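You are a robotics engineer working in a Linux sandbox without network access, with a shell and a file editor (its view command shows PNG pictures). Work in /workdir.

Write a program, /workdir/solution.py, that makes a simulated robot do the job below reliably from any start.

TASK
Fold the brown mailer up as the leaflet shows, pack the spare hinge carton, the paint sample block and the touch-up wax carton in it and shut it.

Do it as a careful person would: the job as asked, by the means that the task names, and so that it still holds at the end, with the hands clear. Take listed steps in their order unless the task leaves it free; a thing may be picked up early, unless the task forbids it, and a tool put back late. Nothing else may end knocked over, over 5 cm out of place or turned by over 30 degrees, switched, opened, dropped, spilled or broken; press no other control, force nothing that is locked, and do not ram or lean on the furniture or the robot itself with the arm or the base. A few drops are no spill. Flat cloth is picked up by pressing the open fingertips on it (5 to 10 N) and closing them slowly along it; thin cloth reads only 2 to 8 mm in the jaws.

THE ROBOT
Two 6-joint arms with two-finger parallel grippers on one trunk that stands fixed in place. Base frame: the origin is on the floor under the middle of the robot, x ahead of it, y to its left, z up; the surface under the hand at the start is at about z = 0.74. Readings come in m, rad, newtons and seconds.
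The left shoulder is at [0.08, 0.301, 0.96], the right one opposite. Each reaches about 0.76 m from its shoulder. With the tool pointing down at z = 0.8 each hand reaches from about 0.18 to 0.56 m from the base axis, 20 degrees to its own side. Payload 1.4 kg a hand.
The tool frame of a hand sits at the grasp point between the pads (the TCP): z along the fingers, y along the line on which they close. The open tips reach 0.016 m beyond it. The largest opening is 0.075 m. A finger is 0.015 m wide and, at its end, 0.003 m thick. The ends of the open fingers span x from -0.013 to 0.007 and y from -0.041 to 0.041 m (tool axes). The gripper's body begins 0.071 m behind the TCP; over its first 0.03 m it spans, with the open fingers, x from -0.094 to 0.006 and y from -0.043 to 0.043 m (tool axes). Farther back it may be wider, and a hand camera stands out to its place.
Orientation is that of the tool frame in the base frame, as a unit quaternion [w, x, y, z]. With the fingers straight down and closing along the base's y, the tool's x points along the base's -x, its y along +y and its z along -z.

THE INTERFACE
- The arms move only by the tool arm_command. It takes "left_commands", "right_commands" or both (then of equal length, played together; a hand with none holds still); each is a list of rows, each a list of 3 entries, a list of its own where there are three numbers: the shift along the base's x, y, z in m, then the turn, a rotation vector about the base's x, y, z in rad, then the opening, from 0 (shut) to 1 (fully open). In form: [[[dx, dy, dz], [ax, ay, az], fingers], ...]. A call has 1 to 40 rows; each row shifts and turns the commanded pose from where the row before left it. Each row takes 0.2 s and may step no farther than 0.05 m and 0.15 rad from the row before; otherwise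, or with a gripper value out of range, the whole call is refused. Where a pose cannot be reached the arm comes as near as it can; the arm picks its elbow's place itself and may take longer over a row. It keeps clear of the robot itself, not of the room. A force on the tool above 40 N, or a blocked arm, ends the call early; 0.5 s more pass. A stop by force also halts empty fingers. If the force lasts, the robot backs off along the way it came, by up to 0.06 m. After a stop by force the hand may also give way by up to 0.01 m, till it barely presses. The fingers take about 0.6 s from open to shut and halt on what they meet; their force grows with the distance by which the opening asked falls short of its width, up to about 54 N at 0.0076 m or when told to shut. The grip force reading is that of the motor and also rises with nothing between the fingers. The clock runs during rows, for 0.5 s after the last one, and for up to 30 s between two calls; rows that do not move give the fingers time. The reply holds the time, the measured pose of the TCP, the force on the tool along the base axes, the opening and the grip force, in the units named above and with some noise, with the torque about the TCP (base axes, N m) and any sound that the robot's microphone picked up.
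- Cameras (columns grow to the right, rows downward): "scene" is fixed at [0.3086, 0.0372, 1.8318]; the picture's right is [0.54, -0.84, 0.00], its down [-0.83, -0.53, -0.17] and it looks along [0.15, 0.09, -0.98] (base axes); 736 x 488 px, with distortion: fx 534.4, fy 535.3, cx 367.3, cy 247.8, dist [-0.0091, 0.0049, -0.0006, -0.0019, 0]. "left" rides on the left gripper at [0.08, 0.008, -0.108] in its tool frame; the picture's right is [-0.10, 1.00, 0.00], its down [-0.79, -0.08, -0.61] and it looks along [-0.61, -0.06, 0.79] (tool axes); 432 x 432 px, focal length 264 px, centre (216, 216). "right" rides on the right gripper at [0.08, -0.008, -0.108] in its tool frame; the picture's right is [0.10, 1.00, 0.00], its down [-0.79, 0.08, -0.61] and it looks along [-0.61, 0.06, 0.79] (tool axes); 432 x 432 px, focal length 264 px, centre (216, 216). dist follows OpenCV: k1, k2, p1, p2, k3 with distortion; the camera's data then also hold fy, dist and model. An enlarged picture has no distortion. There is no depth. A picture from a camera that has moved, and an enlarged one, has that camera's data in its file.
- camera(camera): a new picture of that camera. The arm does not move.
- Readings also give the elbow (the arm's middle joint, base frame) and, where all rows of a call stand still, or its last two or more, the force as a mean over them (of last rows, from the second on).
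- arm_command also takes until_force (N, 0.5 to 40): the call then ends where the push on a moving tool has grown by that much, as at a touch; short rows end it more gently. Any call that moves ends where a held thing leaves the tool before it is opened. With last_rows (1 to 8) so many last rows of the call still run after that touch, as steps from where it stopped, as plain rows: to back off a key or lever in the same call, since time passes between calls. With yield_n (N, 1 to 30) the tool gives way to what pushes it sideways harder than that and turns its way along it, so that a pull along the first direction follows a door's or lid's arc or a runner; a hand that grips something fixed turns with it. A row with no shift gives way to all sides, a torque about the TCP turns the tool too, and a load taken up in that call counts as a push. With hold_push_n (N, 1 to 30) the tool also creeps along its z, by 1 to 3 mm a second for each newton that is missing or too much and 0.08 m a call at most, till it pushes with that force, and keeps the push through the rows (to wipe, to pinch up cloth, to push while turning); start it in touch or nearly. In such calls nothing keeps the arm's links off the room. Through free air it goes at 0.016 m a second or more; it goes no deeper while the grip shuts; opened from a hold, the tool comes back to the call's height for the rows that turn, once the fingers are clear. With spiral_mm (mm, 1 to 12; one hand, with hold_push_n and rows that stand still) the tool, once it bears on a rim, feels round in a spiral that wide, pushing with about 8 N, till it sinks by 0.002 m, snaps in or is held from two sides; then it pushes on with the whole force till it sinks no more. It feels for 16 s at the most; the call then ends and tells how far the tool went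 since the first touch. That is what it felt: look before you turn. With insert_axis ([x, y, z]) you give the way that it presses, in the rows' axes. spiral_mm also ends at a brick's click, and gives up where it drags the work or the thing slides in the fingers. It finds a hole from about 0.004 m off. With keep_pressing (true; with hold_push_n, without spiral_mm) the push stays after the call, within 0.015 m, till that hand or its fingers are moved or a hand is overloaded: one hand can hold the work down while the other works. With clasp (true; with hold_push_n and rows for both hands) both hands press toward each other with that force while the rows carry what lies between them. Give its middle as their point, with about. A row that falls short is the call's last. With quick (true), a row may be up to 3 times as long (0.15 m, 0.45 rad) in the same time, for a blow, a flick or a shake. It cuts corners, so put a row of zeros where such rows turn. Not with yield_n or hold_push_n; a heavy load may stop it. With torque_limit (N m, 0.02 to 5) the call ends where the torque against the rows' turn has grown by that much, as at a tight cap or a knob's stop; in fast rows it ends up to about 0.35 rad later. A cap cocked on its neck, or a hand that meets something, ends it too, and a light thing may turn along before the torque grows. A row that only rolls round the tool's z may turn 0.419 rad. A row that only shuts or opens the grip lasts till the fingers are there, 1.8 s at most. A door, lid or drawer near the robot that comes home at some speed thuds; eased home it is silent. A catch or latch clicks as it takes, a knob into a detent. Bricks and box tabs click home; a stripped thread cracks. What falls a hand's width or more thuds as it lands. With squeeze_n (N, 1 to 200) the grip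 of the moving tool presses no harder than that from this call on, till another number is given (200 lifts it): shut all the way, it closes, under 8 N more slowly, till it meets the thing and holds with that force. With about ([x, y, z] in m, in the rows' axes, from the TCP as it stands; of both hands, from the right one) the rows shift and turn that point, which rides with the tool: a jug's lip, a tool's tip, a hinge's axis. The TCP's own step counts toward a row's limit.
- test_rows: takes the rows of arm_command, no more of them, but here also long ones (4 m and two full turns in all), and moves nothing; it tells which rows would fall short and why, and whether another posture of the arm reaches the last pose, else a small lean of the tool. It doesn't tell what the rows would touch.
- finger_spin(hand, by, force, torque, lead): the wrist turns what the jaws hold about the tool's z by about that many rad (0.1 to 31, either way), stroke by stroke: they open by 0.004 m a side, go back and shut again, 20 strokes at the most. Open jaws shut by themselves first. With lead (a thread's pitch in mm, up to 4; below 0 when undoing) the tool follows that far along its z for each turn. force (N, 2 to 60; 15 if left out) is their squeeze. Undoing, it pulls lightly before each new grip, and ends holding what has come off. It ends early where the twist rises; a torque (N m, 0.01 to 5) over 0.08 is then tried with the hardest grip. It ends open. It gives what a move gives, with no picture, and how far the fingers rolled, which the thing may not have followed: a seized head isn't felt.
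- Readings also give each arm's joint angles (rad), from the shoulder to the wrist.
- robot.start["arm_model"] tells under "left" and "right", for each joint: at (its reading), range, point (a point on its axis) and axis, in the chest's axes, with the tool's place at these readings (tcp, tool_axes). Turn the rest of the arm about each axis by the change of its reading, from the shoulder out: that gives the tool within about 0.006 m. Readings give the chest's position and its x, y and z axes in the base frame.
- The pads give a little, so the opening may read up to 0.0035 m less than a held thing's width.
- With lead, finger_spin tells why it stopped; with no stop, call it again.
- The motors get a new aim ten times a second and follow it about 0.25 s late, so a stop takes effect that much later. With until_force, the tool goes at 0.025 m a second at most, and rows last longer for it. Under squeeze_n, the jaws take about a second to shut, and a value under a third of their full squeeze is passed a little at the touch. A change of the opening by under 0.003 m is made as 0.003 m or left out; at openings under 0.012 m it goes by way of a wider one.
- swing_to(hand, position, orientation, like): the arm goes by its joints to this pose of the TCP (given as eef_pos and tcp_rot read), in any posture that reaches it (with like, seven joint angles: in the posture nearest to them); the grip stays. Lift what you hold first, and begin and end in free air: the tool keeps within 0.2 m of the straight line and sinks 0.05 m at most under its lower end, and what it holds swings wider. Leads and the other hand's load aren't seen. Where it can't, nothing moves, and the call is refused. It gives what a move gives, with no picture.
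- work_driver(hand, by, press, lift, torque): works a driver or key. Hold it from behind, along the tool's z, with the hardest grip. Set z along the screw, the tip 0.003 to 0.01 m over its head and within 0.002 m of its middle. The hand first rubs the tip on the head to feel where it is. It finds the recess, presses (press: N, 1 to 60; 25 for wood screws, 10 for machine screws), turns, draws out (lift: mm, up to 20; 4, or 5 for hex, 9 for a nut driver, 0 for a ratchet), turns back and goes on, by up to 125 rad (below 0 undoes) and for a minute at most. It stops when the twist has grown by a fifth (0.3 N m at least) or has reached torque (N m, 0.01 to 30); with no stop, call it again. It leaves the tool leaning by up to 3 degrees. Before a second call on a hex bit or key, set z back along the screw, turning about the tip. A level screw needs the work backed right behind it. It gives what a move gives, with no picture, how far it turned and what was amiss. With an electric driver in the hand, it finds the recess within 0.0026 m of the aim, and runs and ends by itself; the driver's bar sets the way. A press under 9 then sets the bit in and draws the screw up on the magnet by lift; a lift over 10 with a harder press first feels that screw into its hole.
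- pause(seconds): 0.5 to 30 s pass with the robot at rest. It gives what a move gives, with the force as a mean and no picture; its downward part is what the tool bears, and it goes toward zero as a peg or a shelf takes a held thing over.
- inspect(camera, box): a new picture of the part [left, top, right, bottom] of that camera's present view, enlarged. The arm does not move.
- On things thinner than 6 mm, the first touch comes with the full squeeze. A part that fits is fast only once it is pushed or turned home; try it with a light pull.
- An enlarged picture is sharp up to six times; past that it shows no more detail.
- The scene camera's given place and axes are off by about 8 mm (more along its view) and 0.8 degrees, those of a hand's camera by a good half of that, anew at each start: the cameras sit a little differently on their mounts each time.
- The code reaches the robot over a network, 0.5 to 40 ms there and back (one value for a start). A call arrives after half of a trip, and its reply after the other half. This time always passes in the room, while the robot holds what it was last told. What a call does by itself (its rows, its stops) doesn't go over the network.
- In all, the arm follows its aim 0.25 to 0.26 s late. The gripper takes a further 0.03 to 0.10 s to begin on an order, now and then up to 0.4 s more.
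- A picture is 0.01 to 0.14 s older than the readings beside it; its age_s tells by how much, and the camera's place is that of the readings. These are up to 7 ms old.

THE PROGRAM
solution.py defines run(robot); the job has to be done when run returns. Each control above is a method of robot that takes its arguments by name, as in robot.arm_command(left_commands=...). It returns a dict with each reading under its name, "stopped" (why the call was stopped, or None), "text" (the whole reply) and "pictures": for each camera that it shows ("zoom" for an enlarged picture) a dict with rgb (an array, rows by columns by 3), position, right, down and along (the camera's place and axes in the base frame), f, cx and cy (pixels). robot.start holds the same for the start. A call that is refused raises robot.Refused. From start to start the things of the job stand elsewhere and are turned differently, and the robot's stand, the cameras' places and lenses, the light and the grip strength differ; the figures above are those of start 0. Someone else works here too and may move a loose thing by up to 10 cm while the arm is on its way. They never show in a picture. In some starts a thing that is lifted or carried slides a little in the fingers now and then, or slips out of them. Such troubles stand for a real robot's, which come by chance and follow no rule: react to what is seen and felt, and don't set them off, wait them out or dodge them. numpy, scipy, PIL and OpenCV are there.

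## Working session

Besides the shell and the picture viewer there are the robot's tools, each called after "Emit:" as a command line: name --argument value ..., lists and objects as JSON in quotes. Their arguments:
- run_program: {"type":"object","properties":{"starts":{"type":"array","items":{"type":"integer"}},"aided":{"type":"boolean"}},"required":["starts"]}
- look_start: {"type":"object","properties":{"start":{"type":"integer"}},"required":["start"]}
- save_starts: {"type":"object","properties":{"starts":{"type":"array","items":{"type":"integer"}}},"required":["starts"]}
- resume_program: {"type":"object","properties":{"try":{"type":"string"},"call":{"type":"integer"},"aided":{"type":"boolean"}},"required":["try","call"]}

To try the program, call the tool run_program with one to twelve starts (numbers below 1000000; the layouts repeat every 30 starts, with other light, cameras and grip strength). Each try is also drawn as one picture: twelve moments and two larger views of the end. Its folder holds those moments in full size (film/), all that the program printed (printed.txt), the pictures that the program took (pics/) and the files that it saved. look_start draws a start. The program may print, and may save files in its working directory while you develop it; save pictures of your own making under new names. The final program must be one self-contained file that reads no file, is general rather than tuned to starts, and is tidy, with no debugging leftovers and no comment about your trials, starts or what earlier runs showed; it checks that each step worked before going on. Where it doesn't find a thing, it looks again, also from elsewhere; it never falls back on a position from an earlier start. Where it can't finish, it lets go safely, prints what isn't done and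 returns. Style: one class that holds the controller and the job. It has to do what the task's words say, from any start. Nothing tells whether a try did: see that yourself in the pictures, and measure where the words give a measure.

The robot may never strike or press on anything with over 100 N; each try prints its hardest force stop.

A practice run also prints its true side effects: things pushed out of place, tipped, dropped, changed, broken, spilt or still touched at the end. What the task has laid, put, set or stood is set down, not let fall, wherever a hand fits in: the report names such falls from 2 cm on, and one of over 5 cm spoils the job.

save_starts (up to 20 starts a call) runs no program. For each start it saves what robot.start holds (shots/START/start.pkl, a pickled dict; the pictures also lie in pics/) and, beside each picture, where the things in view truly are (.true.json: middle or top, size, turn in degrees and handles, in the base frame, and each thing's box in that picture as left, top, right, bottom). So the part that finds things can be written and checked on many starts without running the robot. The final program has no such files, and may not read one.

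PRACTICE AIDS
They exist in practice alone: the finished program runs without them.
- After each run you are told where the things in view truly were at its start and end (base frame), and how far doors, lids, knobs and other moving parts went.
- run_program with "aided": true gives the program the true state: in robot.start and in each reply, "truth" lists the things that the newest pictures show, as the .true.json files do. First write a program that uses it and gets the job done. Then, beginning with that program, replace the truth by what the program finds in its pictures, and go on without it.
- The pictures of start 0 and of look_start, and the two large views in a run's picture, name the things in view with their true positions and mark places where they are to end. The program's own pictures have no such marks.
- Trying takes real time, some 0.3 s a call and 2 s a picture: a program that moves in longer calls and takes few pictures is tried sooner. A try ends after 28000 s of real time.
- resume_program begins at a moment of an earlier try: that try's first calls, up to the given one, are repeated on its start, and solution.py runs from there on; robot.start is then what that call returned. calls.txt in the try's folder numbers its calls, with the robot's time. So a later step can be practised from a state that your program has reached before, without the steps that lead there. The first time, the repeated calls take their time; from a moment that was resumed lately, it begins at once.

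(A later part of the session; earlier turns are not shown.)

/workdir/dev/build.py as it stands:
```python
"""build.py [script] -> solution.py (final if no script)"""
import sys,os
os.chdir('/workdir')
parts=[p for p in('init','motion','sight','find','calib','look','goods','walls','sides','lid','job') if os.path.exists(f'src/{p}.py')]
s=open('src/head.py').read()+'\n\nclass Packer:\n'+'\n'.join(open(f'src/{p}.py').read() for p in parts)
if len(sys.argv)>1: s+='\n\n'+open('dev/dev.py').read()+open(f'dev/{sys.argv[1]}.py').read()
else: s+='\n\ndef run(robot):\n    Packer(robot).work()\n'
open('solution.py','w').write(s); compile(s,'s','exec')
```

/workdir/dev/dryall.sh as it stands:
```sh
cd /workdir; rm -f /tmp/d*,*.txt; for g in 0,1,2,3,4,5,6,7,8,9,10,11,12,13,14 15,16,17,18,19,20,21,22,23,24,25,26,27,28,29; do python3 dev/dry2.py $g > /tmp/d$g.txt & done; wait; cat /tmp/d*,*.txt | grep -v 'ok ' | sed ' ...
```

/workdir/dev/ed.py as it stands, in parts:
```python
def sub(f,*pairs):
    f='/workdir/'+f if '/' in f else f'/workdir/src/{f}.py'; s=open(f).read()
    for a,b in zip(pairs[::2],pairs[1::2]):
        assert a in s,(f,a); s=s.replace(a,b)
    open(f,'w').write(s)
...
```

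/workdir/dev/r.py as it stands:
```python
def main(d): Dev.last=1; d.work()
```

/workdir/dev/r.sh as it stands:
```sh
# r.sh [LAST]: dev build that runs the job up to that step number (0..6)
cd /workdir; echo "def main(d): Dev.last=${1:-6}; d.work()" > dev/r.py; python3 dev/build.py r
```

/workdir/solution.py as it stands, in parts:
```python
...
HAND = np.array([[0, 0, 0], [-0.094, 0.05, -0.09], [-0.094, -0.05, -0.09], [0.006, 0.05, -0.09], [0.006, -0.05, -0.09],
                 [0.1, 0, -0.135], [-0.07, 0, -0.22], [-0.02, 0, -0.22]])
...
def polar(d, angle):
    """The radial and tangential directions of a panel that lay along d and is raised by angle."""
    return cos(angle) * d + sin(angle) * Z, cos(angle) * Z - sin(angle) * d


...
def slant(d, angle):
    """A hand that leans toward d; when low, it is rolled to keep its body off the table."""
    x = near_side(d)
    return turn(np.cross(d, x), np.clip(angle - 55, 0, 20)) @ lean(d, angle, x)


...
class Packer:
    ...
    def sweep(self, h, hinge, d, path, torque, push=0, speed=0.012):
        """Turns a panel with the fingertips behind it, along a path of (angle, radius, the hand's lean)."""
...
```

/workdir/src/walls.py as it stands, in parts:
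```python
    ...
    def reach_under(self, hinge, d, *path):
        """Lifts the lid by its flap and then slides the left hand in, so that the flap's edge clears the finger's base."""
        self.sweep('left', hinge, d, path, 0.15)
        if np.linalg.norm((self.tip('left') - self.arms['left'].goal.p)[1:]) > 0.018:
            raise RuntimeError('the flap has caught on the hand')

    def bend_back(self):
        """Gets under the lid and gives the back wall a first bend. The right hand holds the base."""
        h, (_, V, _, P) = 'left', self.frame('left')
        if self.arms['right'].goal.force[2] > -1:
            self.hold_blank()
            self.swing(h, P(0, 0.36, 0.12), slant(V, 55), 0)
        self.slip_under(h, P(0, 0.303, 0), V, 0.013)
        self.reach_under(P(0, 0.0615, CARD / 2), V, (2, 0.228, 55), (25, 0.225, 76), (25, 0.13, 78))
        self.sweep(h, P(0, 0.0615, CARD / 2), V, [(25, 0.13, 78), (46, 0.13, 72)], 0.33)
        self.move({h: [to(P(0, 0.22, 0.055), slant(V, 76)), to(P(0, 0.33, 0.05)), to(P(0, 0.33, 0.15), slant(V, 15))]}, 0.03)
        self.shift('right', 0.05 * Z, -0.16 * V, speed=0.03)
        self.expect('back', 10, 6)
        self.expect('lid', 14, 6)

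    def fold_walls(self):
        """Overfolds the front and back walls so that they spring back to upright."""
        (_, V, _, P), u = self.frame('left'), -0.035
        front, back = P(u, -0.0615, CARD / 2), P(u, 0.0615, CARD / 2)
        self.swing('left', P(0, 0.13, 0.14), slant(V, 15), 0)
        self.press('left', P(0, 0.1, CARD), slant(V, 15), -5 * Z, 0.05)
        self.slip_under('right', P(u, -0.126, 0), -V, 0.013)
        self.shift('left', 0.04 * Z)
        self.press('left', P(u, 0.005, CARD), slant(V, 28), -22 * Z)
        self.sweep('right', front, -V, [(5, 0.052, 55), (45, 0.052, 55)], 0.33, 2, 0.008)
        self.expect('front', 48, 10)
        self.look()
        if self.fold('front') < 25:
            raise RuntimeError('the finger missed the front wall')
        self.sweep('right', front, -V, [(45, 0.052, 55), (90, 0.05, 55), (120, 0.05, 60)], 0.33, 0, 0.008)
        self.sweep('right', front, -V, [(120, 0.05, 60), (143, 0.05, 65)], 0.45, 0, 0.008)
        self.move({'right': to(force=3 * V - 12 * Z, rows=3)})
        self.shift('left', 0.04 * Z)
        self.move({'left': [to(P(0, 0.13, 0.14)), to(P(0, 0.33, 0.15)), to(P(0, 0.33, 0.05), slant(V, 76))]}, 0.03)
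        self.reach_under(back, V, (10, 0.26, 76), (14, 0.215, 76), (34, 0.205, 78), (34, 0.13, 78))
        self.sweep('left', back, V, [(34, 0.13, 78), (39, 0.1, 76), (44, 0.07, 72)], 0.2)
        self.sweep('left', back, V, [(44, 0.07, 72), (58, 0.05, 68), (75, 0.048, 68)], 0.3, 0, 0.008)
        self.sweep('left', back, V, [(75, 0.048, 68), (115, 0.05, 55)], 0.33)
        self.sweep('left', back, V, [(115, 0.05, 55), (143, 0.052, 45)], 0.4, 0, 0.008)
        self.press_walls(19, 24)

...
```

Emit:
run_program --starts '[161,54,41,16]' --aided true

```text
start 161: the program ran to its end; ended at 484 s after 274 calls; force stops 0; side effects: none; picture: runs/135_start161/film.png
truly, at the start (base frame, m): brown mailer middle [0.336, -0.181, 0.741], turned -28.0 degrees; spare hinge carton middle [0.509, 0.265, 0.75], turned -149.0 degrees; brown mailer inside top [0.337, -0.178, 0.743], turned -28.0 degrees; paint sample block middle [0.324, 0.186, 0.748], turned -30.0 degrees; touch-up wax carton middle [0.433, -0.402, 0.749], turned -137.0 degrees; brown mailer front wall middle [0.292, -0.264, 0.741], turned to 0.0 degrees (shut 90.0, open 0.0); brown mailer left lid wing middle [0.32, 0.039, 0.741], turned to 0.0 degrees (shut 90.0, open 0.0); brown mailer left back ear middle [0.266, -0.04, 0.741], turned to 0.0 degrees (shut 90.0, open 0.0); brown mailer right front ear middle [0.405, -0.322, 0.741], turned to -0.0 degrees (shut 90.0, open 0.0); brown mailer left front ear middle [0.18, -0.204, 0.741], turned to -0.0 degrees (shut 90.0, open 0.0); brown mailer right outer wall middle [0.456, -0.244, 0.741], turned to 0.0 degrees (shut 90.0, open 0.0); brown mailer back wall middle [0.379, -0.098, 0.741], turned to -0.0 degrees (shut 90.0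, open 0.0); brown mailer left outer wall middle [0.215, -0.118, 0.741], turned to 0.0 degrees (shut 90.0, open 0.0); brown mailer lid middle [0.422, -0.016, 0.741], turned to -0.0 degrees (shut 90.0, open 0.0); brown mailer left wall top middle [0.184, -0.101, 0.741], turned to 0.0 degrees (shut 90.0, open 0.0); brown mailer left inner wall middle [0.152, -0.085, 0.741], turned to 0.0 degrees (shut 90.0, open 0.0)
truly, at the end (base frame, m): brown mailer middle [0.368, -0.081, 0.741], turned -3.0 degrees; spare hinge carton middle [0.494, 0.437, 0.75], turned -162.0 degrees; brown mailer inside top [0.368, -0.077, 0.743], turned -3.0 degrees; paint sample block middle [0.378, 0.44, 0.748], turned 25.0 degrees; touch-up wax carton middle [0.383, -0.454, 0.749], turned 156.0 degrees; brown mailer left front ear middle [0.242, -0.15, 0.774], turned to -36.6 degrees (shut 90.0, open 0.0)
truly, parts that move: brown mailer front wall turns from 90 (shut) to 0 (open) degrees: 0 at the start, 0 to 160.2 on the way, 94.7 at the end; brown mailer left lid wing turns from 90 (shut) to 0 (open) degrees: 0 at the start, -22.3 to 0 on the way, -9.8 at the end; brown mailer left back ear turns from 90 (shut) to 0 (open) degrees: 0 at the start, 0 to 0 on the way, 0 at the end; brown mailer right front ear turns from 90 (shut) to 0 (open) degrees: -0 at the start, -70.5 to -0 on the way, -36.6 at the end; brown mailer left front ear turns from 90 (shut) to 0 (open) degrees: -0 at the start, -70.5 to -0 on the way, -36.6 at the end; brown mailer right outer wall turns from 90 (shut) to 0 (open) degrees: 0 at the start, 0 to 0.1 on the way, 0 at the end; brown mailer back wall turns from 90 (shut) to 0 (open) degrees: -0 at the start, -0 to 47.8 on the way, 19.9 at the end; brown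 mailer left outer wall turns from 90 (shut) to 0 (open) degrees: 0 at the start, 0 to 0.6 on the way, 0 at the end
Trying to set the touch-up wax carton aside: the touch-up wax carton slipped out
Setback at the long walls: the lid has folded in place of the back wall
Setback at the long walls: the lid has folded in place of the back wall
Setback at the long walls: the lid has folded in place of the back wall
Not done: the long walls, the ears, the side walls, packing, the wings and the flap, shutting the lid

start 54: the program ran to its end; ended at 527 s after 252 calls; force stops 0; side effects: none; picture: runs/135_start54/film.png
truly, at the start (base frame, m): brown mailer middle [0.389, -0.137, 0.741], turned -168.0 degrees; spare hinge carton middle [0.477, 0.121, 0.75], turned -101.0 degrees; brown mailer inside top [0.39, -0.141, 0.743], turned -168.0 degrees; paint sample block middle [0.228, 0.178, 0.748], turned -112.0 degrees; touch-up wax carton middle [0.264, -0.502, 0.749], turned -165.0 degrees; brown mailer right front ear middle [0.245, -0.074, 0.741], turned to -0.0 degrees (shut 90.0, open 0.0); brown mailer front wall middle [0.369, -0.046, 0.741], turned to 0.0 degrees (shut 90.0, open 0.0); brown mailer right lid wing middle [0.316, -0.345, 0.741], turned to 0.0 degrees (shut 90.0, open 0.0); brown mailer right back ear middle [0.285, -0.255, 0.741], turned to 0.0 degrees (shut 90.0, open 0.0); brown mailer lid middle [0.429, -0.32, 0.741], turned to -0.0 degrees (shut 90.0, open 0.0); brown mailer back wall middle [0.409, -0.229, 0.741], turned to -0.0 degrees (shut 90.0, open 0.0); brown mailer right outer wall middle [0.256, -0.167, 0.741], turned to 0.0 degrees (shut 90.0, open 0.0); brown mailer tuck flap middle [0.448, -0.406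, 0.741], turned to -0.0 degrees (shut 90.0, open 0.0); brown mailer right wall top middle [0.221, -0.174, 0.741], turned to 0.0 degrees (shut 90.0, open 0.0); brown mailer right inner wall middle [0.187, -0.182, 0.741], turned to 0.0 degrees (shut 90.0, open 0.0); brown mailer left front ear middle [0.494, -0.02, 0.741], turned to -0.0 degrees (shut 90.0, open 0.0)
truly, at the end (base frame, m): brown mailer middle [0.419, -0.062, 0.741], turned 0.0 degrees; spare hinge carton middle [0.473, 0.451, 0.75], turned 19.0 degrees; brown mailer inside top [0.419, -0.058, 0.743], turned 0.0 degrees; paint sample block middle [0.37, 0.448, 0.748], turned 25.0 degrees; touch-up wax carton middle [0.409, -0.44, 0.749], turned 125.0 degrees
truly, parts that move: brown mailer right front ear turns from 90 (shut) to 0 (open) degrees: -0 at the start, -22 to -0 on the way, -21.8 at the end; brown mailer front wall turns from 90 (shut) to 0 (open) degrees: 0 at the start, 0 to 152.5 on the way, 90.8 at the end; brown mailer right lid wing turns from 90 (shut) to 0 (open) degrees: 0 at the start, -3 to 0 on the way, -1.3 at the end; brown mailer right back ear turns from 90 (shut) to 0 (open) degrees: 0 at the start, -57.4 to 0 on the way, -28.6 at the end; brown mailer lid turns from 90 (shut) to 0 (open) degrees: -0 at the start, -22.7 to 37.8 on the way, -1 at the end; brown mailer back wall turns from 90 (shut) to 0 (open) degrees: -0 at the start, -0 to 155.8 on the way, 92.9 at the end; brown mailer right outer wall turns from 90 (shut) to 0 (open) degrees: 0 at the start, 0 to 0 on the way, 0 at the end; brown mailer tuck flap turns from 90 (shut) to 0 (open) degrees: -0 at the start, -0 to 7.4 on the way, 0.7 at the end
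The mailer is folded, packed and shut.

start 41: the program ran to its end; ended at 418 s after 216 calls; force stops 0; side effects: none; picture: runs/135_start41/film.png
truly, at the start (base frame, m): brown mailer middle [0.336, -0.181, 0.741], turned -28.0 degrees; spare hinge carton middle [0.509, 0.265, 0.75], turned -149.0 degrees; brown mailer inside top [0.337, -0.178, 0.743], turned -28.0 degrees; paint sample block middle [0.324, 0.186, 0.748], turned -30.0 degrees; touch-up wax carton middle [0.433, -0.402, 0.749], turned -137.0 degrees; brown mailer front wall middle [0.292, -0.264, 0.741], turned to 0.0 degrees (shut 90.0, open 0.0); brown mailer left lid wing middle [0.32, 0.039, 0.741], turned to 0.0 degrees (shut 90.0, open 0.0); brown mailer left back ear middle [0.266, -0.04, 0.741], turned to 0.0 degrees (shut 90.0, open 0.0); brown mailer right front ear middle [0.405, -0.322, 0.741], turned to -0.0 degrees (shut 90.0, open 0.0); brown mailer left front ear middle [0.18, -0.204, 0.741], turned to -0.0 degrees (shut 90.0, open 0.0); brown mailer right outer wall middle [0.456, -0.244, 0.741], turned to 0.0 degrees (shut 90.0, open 0.0); brown mailer left outer wall middle [0.215, -0.118, 0.741], turned to 0.0 degrees (shut 90.0, open 0.0); brown mailer lid middle [0.422, -0.016, 0.741], turned to -0.0 degrees (shut 90.0, open 0.0); brown mailer left wall top middle [0.184, -0.101, 0.741], turned to 0.0 degrees (shut 90.0, open 0.0); brown mailer left inner wall middle [0.152, -0.085, 0.741], turned to 0.0 degrees (shut 90.0, open 0.0); brown mailer back wall middle [0.379, -0.098, 0.741], turned to -0.0 degrees (shut 90.0, open 0.0)
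truly, at the end (base frame, m): brown mailer middle [0.369, -0.073, 0.741], turned -1.0 degrees; spare hinge carton middle [0.499, 0.438, 0.75], turned -162.0 degrees; brown mailer inside top [0.369, -0.069, 0.743], turned -1.0 degrees; paint sample block middle [0.379, 0.442, 0.748], turned 25.0 degrees; touch-up wax carton middle [0.426, -0.455, 0.749], turned 157.0 degrees
truly, parts that move: brown mailer front wall turns from 90 (shut) to 0 (open) degrees: 0 at the start, 0 to 150.8 on the way, 89.9 at the end; brown mailer left lid wing turns from 90 (shut) to 0 (open) degrees: 0 at the start, 0 to 0 on the way, -0 at the end; brown mailer left back ear turns from 90 (shut) to 0 (open) degrees: 0 at the start, -56.8 to 0 on the way, -27.4 at the end; brown mailer right front ear turns from 90 (shut) to 0 (open) degrees: -0 at the start, -22.7 to -0 on the way, -19.1 at the end; brown mailer left front ear turns from 90 (shut) to 0 (open) degrees: -0 at the start, -38.5 to -0 on the way, -19.1 at the end; brown mailer right outer wall turns from 90 (shut) to 0 (open) degrees: 0 at the start, 0 to 0.1 on the way, -0 at the end; brown mailer left outer wall turns from 90 (shut) to 0 (open) degrees: 0 at the start, 0 to 0.3 on the way, 0 at the end; brown mailer lid turns from 90 (shut) to 0 (open) degrees: -0 at the start, -25.8 to 33 on the way, -1.2 at the end
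The mailer is folded, packed and shut.

start 16: the program ran to its end; ended at 292 s after 159 calls; force stops 0; side effects: none; picture: runs/135_start16/film.png
truly, at the start (base frame, m): brown mailer middle [0.429, -0.071, 0.741], turned 0.0 degrees; spare hinge carton middle [0.408, 0.501, 0.75], turned -63.0 degrees; brown mailer inside top [0.429, -0.067, 0.743], turned 0.0 degrees; paint sample block middle [0.252, 0.528, 0.748], turned -93.0 degrees; touch-up wax carton middle [0.399, -0.301, 0.749], turned 15.0 degrees; brown mailer left wall top middle [0.257, -0.071, 0.741], turned to 0.0 degrees (shut 90.0, open 0.0); brown mailer left outer wall middle [0.293, -0.071, 0.741], turned to 0.0 degrees (shut 90.0, open 0.0); brown mailer left inner wall middle [0.222, -0.071, 0.741], turned to 0.0 degrees (shut 90.0, open 0.0); brown mailer left back ear middle [0.301, 0.021, 0.741], turned to 0.0 degrees (shut 90.0, open 0.0); brown mailer left front ear middle [0.302, -0.164, 0.741], turned to -0.0 degrees (shut 90.0, open 0.0); brown mailer back wall middle [0.429, 0.023, 0.741], turned to -0.0 degrees (shut 90.0, open 0.0); brown mailer left lid wing middle [0.312, 0.116, 0.741], turned to 0.0 degrees (shut 90.0, open 0.0); brown mailer front wall middle [0.429, -0.165, 0.741], turned to 0.0 degrees (shut 90.0, open 0.0); brown mailer lid middle [0.429, 0.115, 0.741], turned to -0.0 degrees (shut 90.0, open 0.0); brown mailer right outer wall middle [0.565, -0.071, 0.741], turned to 0.0 degrees (shut 90.0, open 0.0); brown mailer right back ear middle [0.556, 0.022, 0.741], turned to 0.0 degrees (shut 90.0, open 0.0)
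truly, at the end (base frame, m): brown mailer middle [0.43, -0.066, 0.741], turned 1.0 degrees; spare hinge carton middle [0.408, 0.501, 0.75], turned -63.0 degrees; paint sample block middle [0.252, 0.528, 0.748], turned -93.0 degrees; touch-up wax carton middle [0.399, -0.44, 0.749], turned -24.0 degrees
truly, parts that move: brown mailer left wall top turns from 90 (shut) to 0 (open) degrees: 0 at the start, 0 to 0 on the way, -0 at the end; brown mailer left outer wall turns from 90 (shut) to 0 (open) degrees: 0 at the start, 0 to 0.5 on the way, 0 at the end; brown mailer left inner wall turns from 90 (shut) to 0 (open) degrees: 0 at the start, 0 to 0 on the way, -0 at the end; brown mailer left back ear turns from 90 (shut) to 0 (open) degrees: 0 at the start, -52.5 to 0 on the way, -24.9 at the end; brown mailer left front ear turns from 90 (shut) to 0 (open) degrees: -0 at the start, -40 to -0 on the way, -19.4 at the end; brown mailer back wall turns from 90 (shut) to 0 (open) degrees: -0 at the start, -0 to 154.6 on the way, 91.6 at the end; brown mailer left lid wing turns from 90 (shut) to 0 (open) degrees: 0 at the start, 0 to 0 on the way, -0 at the end; brown mailer front wall turns from 90 (shut) to 0 (open) degrees: 0 at the start, 0 to 151.4 on the way, 90 at the end
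The mailer is folded, packed and shut.
```

```bash
cd /workdir && cp keep/sol133.py solution.py; for s in 161 54 41 16; do echo == $s; grep -E "sweep<(reach_under|bend_back|fold_walls<fold l)|TROUBLE|LOOK.*FW=[89]" runs/135_start$s/log.txt | cut -c1-130; done
```

```text
== 161
#98 TROUBLE set the touch-up wax carton aside the touch-up wax carton slipped out bring<set_aside<park<<lambda>
#195    sweep<reach_under<bend_back l e[-1  1 -4] F[ 0 -1  1] w0  BW=8 L=30 @370,-90/-3
#196    sweep<bend_back<act l e[ 2 -1  4] F[ 0 -2  2] w0  BW=30 L=35 @370,-90/-3
#218    sweep<reach_under<fold_walls l e[ 0 -2  0] F[ 0 -1  0] w0  FW=147 BW=17 L=34 FE-=-25 FE+=-24? @370,-90/-3
#219    sweep<fold_walls<fold l e[ 4 -2 15] F[ 0 -4  0] w0  FW=147 BW=23 L=88 FE-=-26 FE+=-24? @370,-90/-3
#220    sweep<fold_walls<fold l e[  2 -12  20] F[ 0 -6  2] w0  FW=147 BW=22 L=127 FE-=-26 FE+=-24? @370,-90/-3
#221    sweep<fold_walls<fold l e[  7 -13  14] F[ 0 -6 -3] w0  FW=147 BW=29 L=136 FE-=-27 W-=-2 FE+=-24? W+=-2 @370,-90/-3
#222    sweep<fold_walls<fold l e[ 6 -7 19] F[ 0 -5 -6] w0  FW=147 BW=36 L=139 TF=-10 FE-=-27 W-=-6 FE+=-24? W+=-6 @370,-90/-3
#229 LOOK10 slr s32 12s 1,-1/-0.7 FW:101(95) BW:5(19) TF:0(-28) W-:0(-10) FE+:-3(-37) BE+:11(0) W+:0(-10) | FW=95 BW=19 L=105 TF=-
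#245 LOOK11 s s82 1s 0,0/-0.2 BW:12(20) TF:0(-28) BE-:7(0) W-:0(-10) BE+:4(0) W+:0(-10) | FW=95? BW=20? L=89? TF=-28? FE-=-37? W-=
#260 LOOK12 s s84 1s 0,0/-0.2 BW:17(20) L:81(89) TF:0(-28) W-:0(-10) W+:0(-10) | FW=95? BW=20? L=89? TF=-28? FE-=-37 W-=-10? FE+=-
== 54
#215    sweep<reach_under<bend_back l e[-2  0 -2] F[ 0 -1  1] w0  BW=9 L=29 @419,-66/-1
#216    sweep<bend_back<act l e[ 4 -1  4] F[ 0 -2  2] w0  BW=30 L=32 @419,-66/-1
#238    sweep<reach_under<fold_walls l e[ 0 -1 -2] F[ 0 -1  0] w0  FW=147 BW=20 L=26 FE-=-24 FE+=-22? @418,-66/-1
#239    sweep<fold_walls<fold l e[ 3  2 -5] F[ 0 -4  0] w0  FW=147 BW=39 L=17 FE-=-25 FE+=-22? @418,-66/-1
#240    sweep<fold_walls<fold l e[ 1 -7 11] F[ 0 -6  2] w0  FW=147 BW=83 L=16 FE-=-26 FE+=-22? @418,-66/-1
#241    sweep<fold_walls<fold l e[  7 -15  14] F[ 0 -6 -3] w0  FW=147 BW=118 L=16 FE-=-26 FE+=-22? @418,-66/-1
#242    sweep<fold_walls<fold l e[  6 -11  11] F[ 0 -5 -6] w0  FW=147 BW=138 L=15 FE-=-27 BE-=-3 FE+=-22? BE+=-3 @418,-66/-1
#248 LOOK15 slr s221 2s 1,0/-0.2  | FW=91 BW=93 FE-=-22 BE-=-29 W-=-1 FE+=-22 BE+=-29 W+=-1 @419,-62/0
== 41
#179    sweep<reach_under<bend_back l e[-3  0  1] F[ 0 -1  1] w0  BW=12 L=26 @368,-76/-1
#180    sweep<bend_back<act l e[ 2 -1  5] F[ 0 -2  2] w0  BW=35 L=26 @368,-76/-1
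#202    sweep<reach_under<fold_walls l e[-1  0 -1] F[ 0 -1  0] w0  FW=147 BW=20 L=27 FE-=-25 FE+=-23? @367,-76/-1
#203    sweep<fold_walls<fold l e[6 0 6] F[ 0 -4  0] w0  FW=147 BW=45 L=22 FE-=-26 FE+=-23? @367,-76/-2
#204    sweep<fold_walls<fold l e[ 3 -4  6] F[ 0 -6  2] w0  FW=148 BW=81 L=18 FE-=-27 FE+=-23? @367,-76/-2
#205    sweep<fold_walls<fold l e[  8 -10   9] F[ 0 -6 -3] w0  FW=148 BW=120 L=18 FE-=-27 FE+=-23? @367,-76/-2
#206    sweep<fold_walls<fold l e[ 7 -2  8] F[ 0 -5 -6] w0  FW=148 BW=138 L=13 FE-=-28 BE-=-4 FE+=-23? BE+=-4 @367,-76/-2
#212 LOOK10 slr s158 2s 1,0/-0.7 BE+:-7(-27) | FW=90 BW=93 L=-1 FE-=-19 BE-=-27 FE+=-19 BE+=-27 @369,-73/-1
== 16
#122    sweep<reach_under<bend_back l e[-1  1 -3] F[ 0 -1  1] w0  BW=10 L=29 @429,-71/0
#123    sweep<bend_back<act l e[1 1 4] F[ 0 -2  2] w0  BW=30 L=32 @429,-71/0
#145    sweep<reach_under<fold_walls l e[ 1  0 -1] F[ 0 -1  0] w0  FW=145 BW=21 L=26 FE-=-21 FE+=-18? @429,-71/0
#146    sweep<fold_walls<fold l e[ 4  0 -1] F[ 0 -4  0] w0  FW=146 BW=41 L=19 FE-=-22 FE+=-18? @429,-71/0
#147    sweep<fold_walls<fold l e[ 0 -4  7] F[ 0 -6  2] w0  FW=146 BW=79 L=16 FE-=-23 FE+=-18? @429,-71/0
#148    sweep<fold_walls<fold l e[  8 -13  15] F[ 0 -6 -3] w0  FW=146 BW=115 L=16 FE-=-23 FE+=-18? @429,-71/0
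#149    sweep<fold_walls<fold l e[  7 -12  12] F[ 0 -5 -6] w0  FW=146 BW=137 L=15 FE-=-24 BE-=-3 FE+=-18? BE+=-3 @429,-71/0
#155 LOOK5 slr s221 2s 0,0/-0.4  | FW=90 BW=92 FE-=-19 BE-=-25 FE+=-19 BE+=-25 @430,-66/1
```

```bash
cd /workdir; cat > /tmp/e.py <<'EOF'
import sys; sys.path.insert(0,'dev')
from ed import *
sub('walls',"""        self.reach_under(back, V, (10, 0.26, 76), (14, 0.215, 76), (34, 0.205, 78), (34, 0.13, 78))
        self.sweep('left', back, V, [(34, 0.13, 78), (39, 0.1, 76), (44, 0.07, 72)], 0.2)
        self.sweep('left', back, V, [(44, 0.07, 72), (58, 0.05, 68), (75, 0.048, 68)], 0.3, 0, 0.008)
""","""        self.reach_under(back, V, (10, 0.26, 76), (14, 0.215, 76), (28, 0.21, 78), (28, 0.135, 78))
        self.sweep('left', back, V, [(28, 0.135, 78), (60, 0.135, 72), (97, 0.135, 70)], 0.33)
        # A finger that slid inward under load would fold the lid, so the wall first springs back off it.
        self.sweep('left', back, V, [(97, 0.135, 70), (38, 0.135, 74), (35, 0.048, 68)], 0)
        self.sweep('left', back, V, [(35, 0.048, 68), (75, 0.048, 68)], 0.25, 0, 0.008)
""","(25, 0.225, 76), (25, 0.13, 78))","(24, 0.225, 76), (24, 0.13, 78))","[(25, 0.13, 78), (46","[(24, 0.13, 78), (46")
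EOF
python3 /tmp/e.py; sh dev/r.sh; sh dev/dryall.sh; python3 - <<'EOF'
import sys; sys.path.insert(0,'/workdir')
from solution import *
for a,r,t in((35,.048,68),(38,.135,74),(14,.215,76),(2,.228,55)):
    rr,tt=polar(Y,a); p=r*rr-0.004*tt; print(a,np.round((p+HAND@slant(Y,t).T)[:,2],3))
EOF
sh dev/r.sh 1
```

```text
30
35 [0.024 0.012 0.104 0.012 0.104 0.075 0.107 0.107]
38 [0.08  0.057 0.153 0.057 0.153 0.117 0.141 0.141]
14 [0.048 0.021 0.118 0.021 0.118 0.081 0.101 0.101]
2 [0.004 0.015 0.097 0.015 0.097 0.081 0.13  0.13 ]
```

Emit:
run_program --starts '[161,131,16,3]' --aided true

```text
start 161: the program ran to its end; ended at 404 s after 220 calls; force stops 0; side effects: none; picture: runs/136_start161/film.png
truly, at the start (base frame, m): brown mailer middle [0.336, -0.181, 0.741], turned -28.0 degrees; spare hinge carton middle [0.509, 0.265, 0.75], turned -149.0 degrees; brown mailer inside top [0.337, -0.178, 0.743], turned -28.0 degrees; paint sample block middle [0.324, 0.186, 0.748], turned -30.0 degrees; touch-up wax carton middle [0.433, -0.402, 0.749], turned -137.0 degrees; brown mailer front wall middle [0.292, -0.264, 0.741], turned to 0.0 degrees (shut 90.0, open 0.0); brown mailer left lid wing middle [0.32, 0.039, 0.741], turned to 0.0 degrees (shut 90.0, open 0.0); brown mailer left back ear middle [0.266, -0.04, 0.741], turned to 0.0 degrees (shut 90.0, open 0.0); brown mailer right front ear middle [0.405, -0.322, 0.741], turned to -0.0 degrees (shut 90.0, open 0.0); brown mailer left front ear middle [0.18, -0.204, 0.741], turned to -0.0 degrees (shut 90.0, open 0.0); brown mailer right outer wall middle [0.456, -0.244, 0.741], turned to 0.0 degrees (shut 90.0, open 0.0); brown mailer back wall middle [0.379, -0.098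, 0.741], turned to -0.0 degrees (shut 90.0, open 0.0); brown mailer left outer wall middle [0.215, -0.118, 0.741], turned to 0.0 degrees (shut 90.0, open 0.0); brown mailer lid middle [0.422, -0.016, 0.741], turned to -0.0 degrees (shut 90.0, open 0.0); brown mailer left wall top middle [0.184, -0.101, 0.741], turned to 0.0 degrees (shut 90.0, open 0.0); brown mailer left inner wall middle [0.152, -0.085, 0.741], turned to 0.0 degrees (shut 90.0, open 0.0)
truly, at the end (base frame, m): brown mailer middle [0.371, -0.08, 0.741], turned -2.0 degrees; spare hinge carton middle [0.499, 0.439, 0.75], turned -162.0 degrees; brown mailer inside top [0.371, -0.076, 0.743], turned -2.0 degrees; paint sample block middle [0.378, 0.439, 0.748], turned 25.0 degrees; touch-up wax carton middle [0.426, -0.455, 0.749], turned 158.0 degrees
truly, parts that move: brown mailer front wall turns from 90 (shut) to 0 (open) degrees: 0 at the start, 0 to 149.1 on the way, 89 at the end; brown mailer left lid wing turns from 90 (shut) to 0 (open) degrees: 0 at the start, 0 to 0 on the way, -0 at the end; brown mailer left back ear turns from 90 (shut) to 0 (open) degrees: 0 at the start, -57.3 to 0 on the way, -30.4 at the end; brown mailer right front ear turns from 90 (shut) to 0 (open) degrees: -0 at the start, -26.2 to -0 on the way, -15.4 at the end; brown mailer left front ear turns from 90 (shut) to 0 (open) degrees: -0 at the start, -31.5 to -0 on the way, -15.4 at the end; brown mailer right outer wall turns from 90 (shut) to 0 (open) degrees: 0 at the start, 0 to 0.1 on the way, 0 at the end; brown mailer back wall turns from 90 (shut) to 0 (open) degrees: -0 at the start, -0 to 155.7 on the way, 93.6 at the end; brown mailer left outer wall turns from 90 (shut) to 0 (open) degrees: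 0 at the start, 0 to 0.4 on the way, 0 at the end
Trying to set the paint sample block aside: stopped in row 9 (left hand): the held thing left the tool; the commanded pose is now the measured one
The mailer is folded, packed and shut.

start 131: the program ran to its end; ended at 384 s after 203 calls; force stops 0; side effects: none; picture: runs/136_start131/film.png
truly, at the start (base frame, m): brown mailer middle [0.336, -0.181, 0.741], turned -28.0 degrees; spare hinge carton middle [0.509, 0.265, 0.75], turned -149.0 degrees; brown mailer inside top [0.337, -0.178, 0.743], turned -28.0 degrees; paint sample block middle [0.324, 0.186, 0.748], turned -30.0 degrees; touch-up wax carton middle [0.433, -0.402, 0.749], turned -137.0 degrees; brown mailer left lid wing middle [0.32, 0.039, 0.741], turned to 0.0 degrees (shut 90.0, open 0.0); brown mailer front wall middle [0.292, -0.264, 0.741], turned to 0.0 degrees (shut 90.0, open 0.0); brown mailer right outer wall middle [0.456, -0.244, 0.741], turned to 0.0 degrees (shut 90.0, open 0.0); brown mailer right front ear middle [0.405, -0.322, 0.741], turned to -0.0 degrees (shut 90.0, open 0.0); brown mailer right wall top middle [0.488, -0.261, 0.741], turned to 0.0 degrees (shut 90.0, open 0.0); brown mailer back wall middle [0.379, -0.098, 0.741], turned to -0.0 degrees (shut 90.0, open 0.0); brown mailer tuck flap middle [0.464, 0.063, 0.741], turned to -0.0 degrees (shut 90.0, open 0.0); brown mailer left back ear middle [0.266, -0.04, 0.741], turned to 0.0 degrees (shut 90.0, open 0.0); brown mailer lid middle [0.422, -0.016, 0.741], turned to -0.0 degrees (shut 90.0, open 0.0); brown mailer right back ear middle [0.492, -0.158, 0.741], turned to 0.0 degrees (shut 90.0, open 0.0); brown mailer right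 inner wall middle [0.519, -0.277, 0.741], turned to 0.0 degrees (shut 90.0, open 0.0)
truly, at the end (base frame, m): brown mailer middle [0.386, -0.075, 0.741], turned 0.0 degrees; spare hinge carton middle [0.497, 0.437, 0.75], turned -162.0 degrees; brown mailer inside top [0.386, -0.071, 0.743], turned 0.0 degrees; paint sample block middle [0.379, 0.44, 0.748], turned 25.0 degrees; touch-up wax carton middle [0.422, -0.453, 0.749], turned 157.0 degrees
truly, parts that move: brown mailer left lid wing turns from 90 (shut) to 0 (open) degrees: 0 at the start, -1.4 to 0 on the way, -1.4 at the end; brown mailer front wall turns from 90 (shut) to 0 (open) degrees: 0 at the start, 0 to 153.3 on the way, 91.2 at the end; brown mailer right outer wall turns from 90 (shut) to 0 (open) degrees: 0 at the start, 0 to 0.1 on the way, 0 at the end; brown mailer right front ear turns from 90 (shut) to 0 (open) degrees: -0 at the start, -25.4 to -0 on the way, -23.7 at the end; brown mailer right wall top turns from 90 (shut) to 0 (open) degrees: 0 at the start, 0 to 0 on the way, -0 at the end; brown mailer back wall turns from 90 (shut) to 0 (open) degrees: -0 at the start, -0 to 156.4 on the way, 93.1 at the end; brown mailer tuck flap turns from 90 (shut) to 0 (open) degrees: -0 at the start, -0 to 7.7 on the way, 0.5 at the end; brown mailer left back ear turns from 90 (shut) to 0 (open) degrees: 0 at the start, -58.8 to 0 on the way, -28.9 at the end
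The mailer is folded, packed and shut.

start 16: the program ran to its end; ended at 319 s after 170 calls; force stops 0; side effects: none; picture: runs/136_start16/film.png
truly, at the start (base frame, m): brown mailer middle [0.429, -0.071, 0.741], turned 0.0 degrees; spare hinge carton middle [0.408, 0.501, 0.75], turned -63.0 degrees; brown mailer inside top [0.429, -0.067, 0.743], turned 0.0 degrees; paint sample block middle [0.252, 0.528, 0.748], turned -93.0 degrees; touch-up wax carton middle [0.399, -0.301, 0.749], turned 15.0 degrees; brown mailer left wall top middle [0.257, -0.071, 0.741], turned to 0.0 degrees (shut 90.0, open 0.0); brown mailer left outer wall middle [0.293, -0.071, 0.741], turned to 0.0 degrees (shut 90.0, open 0.0); brown mailer left inner wall middle [0.222, -0.071, 0.741], turned to 0.0 degrees (shut 90.0, open 0.0); brown mailer left back ear middle [0.301, 0.021, 0.741], turned to 0.0 degrees (shut 90.0, open 0.0); brown mailer left front ear middle [0.302, -0.164, 0.741], turned to -0.0 degrees (shut 90.0, open 0.0); brown mailer back wall middle [0.429, 0.023, 0.741], turned to -0.0 degrees (shut 90.0, open 0.0); brown mailer left lid wing middle [0.312, 0.116, 0.741], turned to 0.0 degrees (shut 90.0, open 0.0); brown mailer front wall middle [0.429, -0.165, 0.741], turned to 0.0 degrees (shut 90.0, open 0.0); brown mailer lid middle [0.429, 0.115, 0.741], turned to -0.0 degrees (shut 90.0, open 0.0); brown mailer right outer wall middle [0.565, -0.071, 0.741], turned to 0.0 degrees (shut 90.0, open 0.0); brown mailer right back ear middle [0.556, 0.022, 0.741], turned to 0.0 degrees (shut 90.0, open 0.0)
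truly, at the end (base frame, m): brown mailer middle [0.427, -0.062, 0.741], turned 0.0 degrees; spare hinge carton middle [0.408, 0.501, 0.75], turned -63.0 degrees; paint sample block middle [0.252, 0.528, 0.748], turned -93.0 degrees; touch-up wax carton middle [0.477, -0.437, 0.749], turned -19.0 degrees
truly, parts that move: brown mailer left wall top turns from 90 (shut) to 0 (open) degrees: 0 at the start, 0 to 0 on the way, 0 at the end; brown mailer left outer wall turns from 90 (shut) to 0 (open) degrees: 0 at the start, 0 to 0.5 on the way, 0 at the end; brown mailer left inner wall turns from 90 (shut) to 0 (open) degrees: 0 at the start, 0 to 0 on the way, -0 at the end; brown mailer left back ear turns from 90 (shut) to 0 (open) degrees: 0 at the start, -56.4 to 0 on the way, -28.7 at the end; brown mailer left front ear turns from 90 (shut) to 0 (open) degrees: -0 at the start, -31.3 to -0 on the way, -15.1 at the end; brown mailer back wall turns from 90 (shut) to 0 (open) degrees: -0 at the start, -0 to 155.5 on the way, 93 at the end; brown mailer left lid wing turns from 90 (shut) to 0 (open) degrees: 0 at the start, 0 to 0 on the way, -0 at the end; brown mailer front wall turns from 90 (shut) to 0 (open) degrees: 0 at the start, 0 to 149.1 on the way, 89 at the end
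The mailer is folded, packed and shut.

start 3: the program ran to its end; ended at 397 s after 202 calls; force stops 0; side effects: none; picture: runs/136_start3/film.png
truly, at the start (base frame, m): brown mailer middle [0.428, -0.028, 0.741], turned -24.0 degrees; spare hinge carton middle [0.576, 0.367, 0.75], turned 3.0 degrees; brown mailer inside top [0.429, -0.024, 0.743], turned -24.0 degrees; paint sample block middle [0.341, 0.324, 0.748], turned -26.0 degrees; touch-up wax carton middle [0.352, -0.255, 0.749], turned -93.0 degrees; brown mailer left front ear middle [0.274, -0.061, 0.741], turned to -0.0 degrees (shut 90.0, open 0.0); brown mailer front wall middle [0.39, -0.114, 0.741], turned to 0.0 degrees (shut 90.0, open 0.0); brown mailer left outer wall middle [0.304, 0.027, 0.741], turned to -0.0 degrees (shut 90.0, open 0.0); brown mailer left wall top middle [0.271, 0.042, 0.741], turned to 0.0 degrees (shut 90.0, open 0.0); brown mailer left inner wall middle [0.239, 0.057, 0.741], turned to -0.0 degrees (shut 90.0, open 0.0); brown mailer right front ear middle [0.506, -0.165, 0.741], turned to -0.0 degrees (shut 90.0, open 0.0); brown mailer left back ear middle [0.349, 0.109, 0.741], turned to 0.0 degrees (shut 90.0, open 0.0); brown mailer back wall middle [0.466, 0.058, 0.741], turned to -0.0 degrees (shut 90.0, open 0.0); brown mailer right outer wall middle [0.552, -0.084, 0.741], turned to 0.0 degrees (shut 90.0, open 0.0); brown mailer right wall top middle [0.585, -0.098, 0.741], turned to 0.0 degrees (shut 90.0, open 0.0); brown mailer right back ear middle [0.582, 0.004, 0.741], turned to 0.0 degrees (shut 90.0, open 0.0)
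truly, at the end (base frame, m): brown mailer middle [0.431, -0.051, 0.741], turned 0.0 degrees; spare hinge carton middle [0.495, 0.461, 0.75], turned 21.0 degrees; brown mailer inside top [0.432, -0.047, 0.743], turned 0.0 degrees; paint sample block middle [0.353, 0.453, 0.748], turned 26.0 degrees; touch-up wax carton middle [0.376, -0.44, 0.749], turned 157.0 degrees
truly, parts that move: brown mailer left front ear turns from 90 (shut) to 0 (open) degrees: -0 at the start, -48.7 to -0 on the way, -25.3 at the end; brown mailer front wall turns from 90 (shut) to 0 (open) degrees: 0 at the start, 0 to 154 on the way, 91.9 at the end; brown mailer left outer wall turns from 90 (shut) to 0 (open) degrees: -0 at the start, -0 to 0.6 on the way, 0 at the end; brown mailer left wall top turns from 90 (shut) to 0 (open) degrees: 0 at the start, 0 to 0 on the way, -0 at the end; brown mailer left inner wall turns from 90 (shut) to 0 (open) degrees: -0 at the start, -0 to -0 on the way, -0 at the end; brown mailer right front ear turns from 90 (shut) to 0 (open) degrees: -0 at the start, -48.7 to -0 on the way, -25.3 at the end; brown mailer left back ear turns from 90 (shut) to 0 (open) degrees: 0 at the start, -60.9 to 0 on the way, -32.3 at the end; brown mailer back wall turns from 90 (shut) to 0 (open) degrees: -0 at the start, -0 to 156.8 on the way, 94.4 at the end
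The mailer is folded, packed and shut.
```

```bash
cd /workdir && cp keep/sol133.py solution.py; for s in 161 131 16 3; do echo == $s; grep -E "sweep<(reach_under|bend_back|fold_walls<fold l)|TROUBLE|LOOK.*FW=[89]" runs/136_start$s/log.txt | cut -c1-112; done
```

```text
== 161
#125 TROUBLE set the paint sample block aside stopped in row 9 (left hand): the held thing left the tool; the co
#182    sweep<reach_under<bend_back l e[ 0  0 -2] F[ 0 -1  1] w0  BW=9 L=28 @371,-89/-3
#183    sweep<bend_back<act l e[ 1 -2  4] F[ 0 -2  2] w0  BW=33 L=28 @371,-89/-3
#205    sweep<reach_under<fold_walls l e[ 1 -2  0] F[ 0 -1  1] w0  FW=148 BW=15 L=26 FE-=-28 FE+=-26? @370,-87/-
#206    sweep<fold_walls<fold l e[ 1 -2  3] F[ 0 -2  0] w0  FW=148 BW=77 L=39 FE-=-28 FE+=-26? @370,-87/-3
#207    sweep<fold_walls<fold l e[3 0 0] F[0 0 0] w0  FW=148 BW=35 L=18 FE-=-28 FE+=-26? @370,-87/-3
#208    sweep<fold_walls<fold l e[ 3 -3  5] F[ 0 -5  1] w0  FW=148 BW=81 L=18 FE-=-28 FE+=-26? @370,-86/-3
#209    sweep<fold_walls<fold l e[ 10 -13  14] F[ 0 -6 -3] w0  FW=148 BW=121 L=18 FE-=-28 FE+=-26? @370,-86/-3
#210    sweep<fold_walls<fold l e[11 -8 14] F[ 0 -5 -6] w0  FW=148 BW=138 L=14 FE-=-28 BE-=-4 FE+=-26? BE+=-4 @3
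#216 LOOK9 slr s199 2s 1,0/0.1  | FW=89 BW=94 FE-=-15 BE-=-30 FE+=-15 BE+=-30 @371,-80/-2
== 131
#165    sweep<reach_under<bend_back l e[ 0  0 -2] F[ 0 -1  1] w0  BW=10 L=28 @385,-80/-1
#166    sweep<bend_back<act l e[ 0 -2  3] F[ 0 -2  2] w0  BW=34 L=28 @385,-80/-1
#188    sweep<reach_under<fold_walls l e[ 2 -1  0] F[ 0 -1  1] w0  FW=148 BW=15 L=25 FE-=-28 FE+=-25? @385,-79/-
#189    sweep<fold_walls<fold l e[ 0 -4  4] F[ 0 -2  0] w0  FW=148 BW=78 L=38 FE-=-28 FE+=-25? @385,-79/-1
#190    sweep<fold_walls<fold l e[ 3 -1  0] F[0 0 0] w0  FW=148 BW=34 L=17 FE-=-28 FE+=-25? @385,-79/-1
#191    sweep<fold_walls<fold l e[ 0 -1  2] F[ 0 -5  1] w0  FW=148 BW=78 L=17 FE-=-28 FE+=-25? @385,-79/-1
#192    sweep<fold_walls<fold l e[ 10 -14  13] F[ 0 -6 -3] w0  FW=148 BW=121 L=17 FE-=-28 FE+=-25? @385,-79/-1
#193    sweep<fold_walls<fold l e[11 -9 14] F[ 0 -5 -6] w0  FW=148 BW=138 L=13 FE-=-28 BE-=-4 FE+=-25? BE+=-4 @3
#199 LOOK9 slr s168 3s 1,0/-0.5  | FW=91 BW=93 L=-1 FE-=-24 BE-=-29 W-=-1 FE+=-24 BE+=-29 W+=-1 @386,-75/0
== 16
#132    sweep<reach_under<bend_back l e[-3 -1 -2] F[ 0 -1  1] w0  BW=9 L=28 @429,-71/0
#133    sweep<bend_back<act l e[4 1 5] F[ 0 -2  2] w0  BW=31 L=31 @429,-71/0
#155    sweep<reach_under<fold_walls l e[ 0 -1 -1] F[ 0 -1  1] w0  FW=145 BW=15 L=26 FE-=-18 FE+=-16? @428,-70/-
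#156    sweep<fold_walls<fold l e[ 3 -3  4] F[ 0 -2  0] w0  FW=145 BW=77 L=36 FE-=-19 FE+=-16? @428,-69/-1
#157    sweep<fold_walls<fold l e[ 3  0 -1] F[0 0 0] w0  FW=146 BW=36 L=16 FE-=-21 FE+=-16? @428,-70/-1
#158    sweep<fold_walls<fold l e[ 0 -4  3] F[ 0 -5  1] w0  FW=146 BW=79 L=16 FE-=-21 FE+=-16? @428,-70/-1
#159    sweep<fold_walls<fold l e[  6 -12  12] F[ 0 -6 -3] w0  FW=146 BW=116 L=17 FE-=-22 FE+=-16? @428,-70/-1
#160    sweep<fold_walls<fold l e[  6 -10  11] F[ 0 -5 -6] w0  FW=146 BW=137 L=16 FE-=-22 BE-=-3 FE+=-16? BE+=-3
#166 LOOK5 slr s225 2s 0,0/0.1  | FW=89 BW=93 FE-=-15 BE-=-29 FE+=-15 BE+=-29 @427,-62/0
== 3
#164    sweep<reach_under<bend_back l e[-7 -2 -4] F[ 0 -1  1] w0  BW=8 L=30 @431,-55/-1
#165    sweep<bend_back<act l e[3 0 5] F[ 0 -2  2] w0  BW=29 L=35 @431,-55/-1
#187    sweep<reach_under<fold_walls l e[-7 -2 -3] F[ 0 -1  1] w0  FW=148 BW=14 L=27 FE-=-27 FE+=-24? @431,-55/-
#188    sweep<fold_walls<fold l e[-1 -3  2] F[ 0 -2  0] w0  FW=148 BW=75 L=41 FE-=-28 FE+=-24? @431,-55/-1
#189    sweep<fold_walls<fold l e[ 0  0 -1] F[0 0 0] w0  FW=148 BW=33 L=18 FE-=-28 FE+=-24? @431,-55/-1
#190    sweep<fold_walls<fold l e[-1 -1  1] F[ 0 -5  1] w0  FW=148 BW=76 L=18 FE-=-28 FE+=-28 @431,-55/-1
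#191    sweep<fold_walls<fold l e[  7 -13   9] F[ 0 -6 -3] w0  FW=148 BW=120 L=18 FE-=-28 FE+=-28? @431,-55/-1
#192    sweep<fold_walls<fold l e[ 7 -6 10] F[ 0 -5 -6] w0  FW=148 BW=138 L=14 FE-=-28 BE-=-4 FE+=-28? BE+=-4 @4
#198 LOOK9 slr s208 2s 1,1/-0.2  | FW=92 BW=94 FE-=-25 BE-=-32 W-=-1 FE+=-25 BE+=-32 W+=-1 @431,-51/0
```

```bash
cd /workdir && python3 dev/build.py && cp solution.py keep/sol137.py && wc -l solution.py && python3 -c "import ast;ast.parse(open('solution.py').read())" && grep -n "open(\|truth\|DEBUG\|debug" solution.py | head
```

```text
1910 solution.py
```

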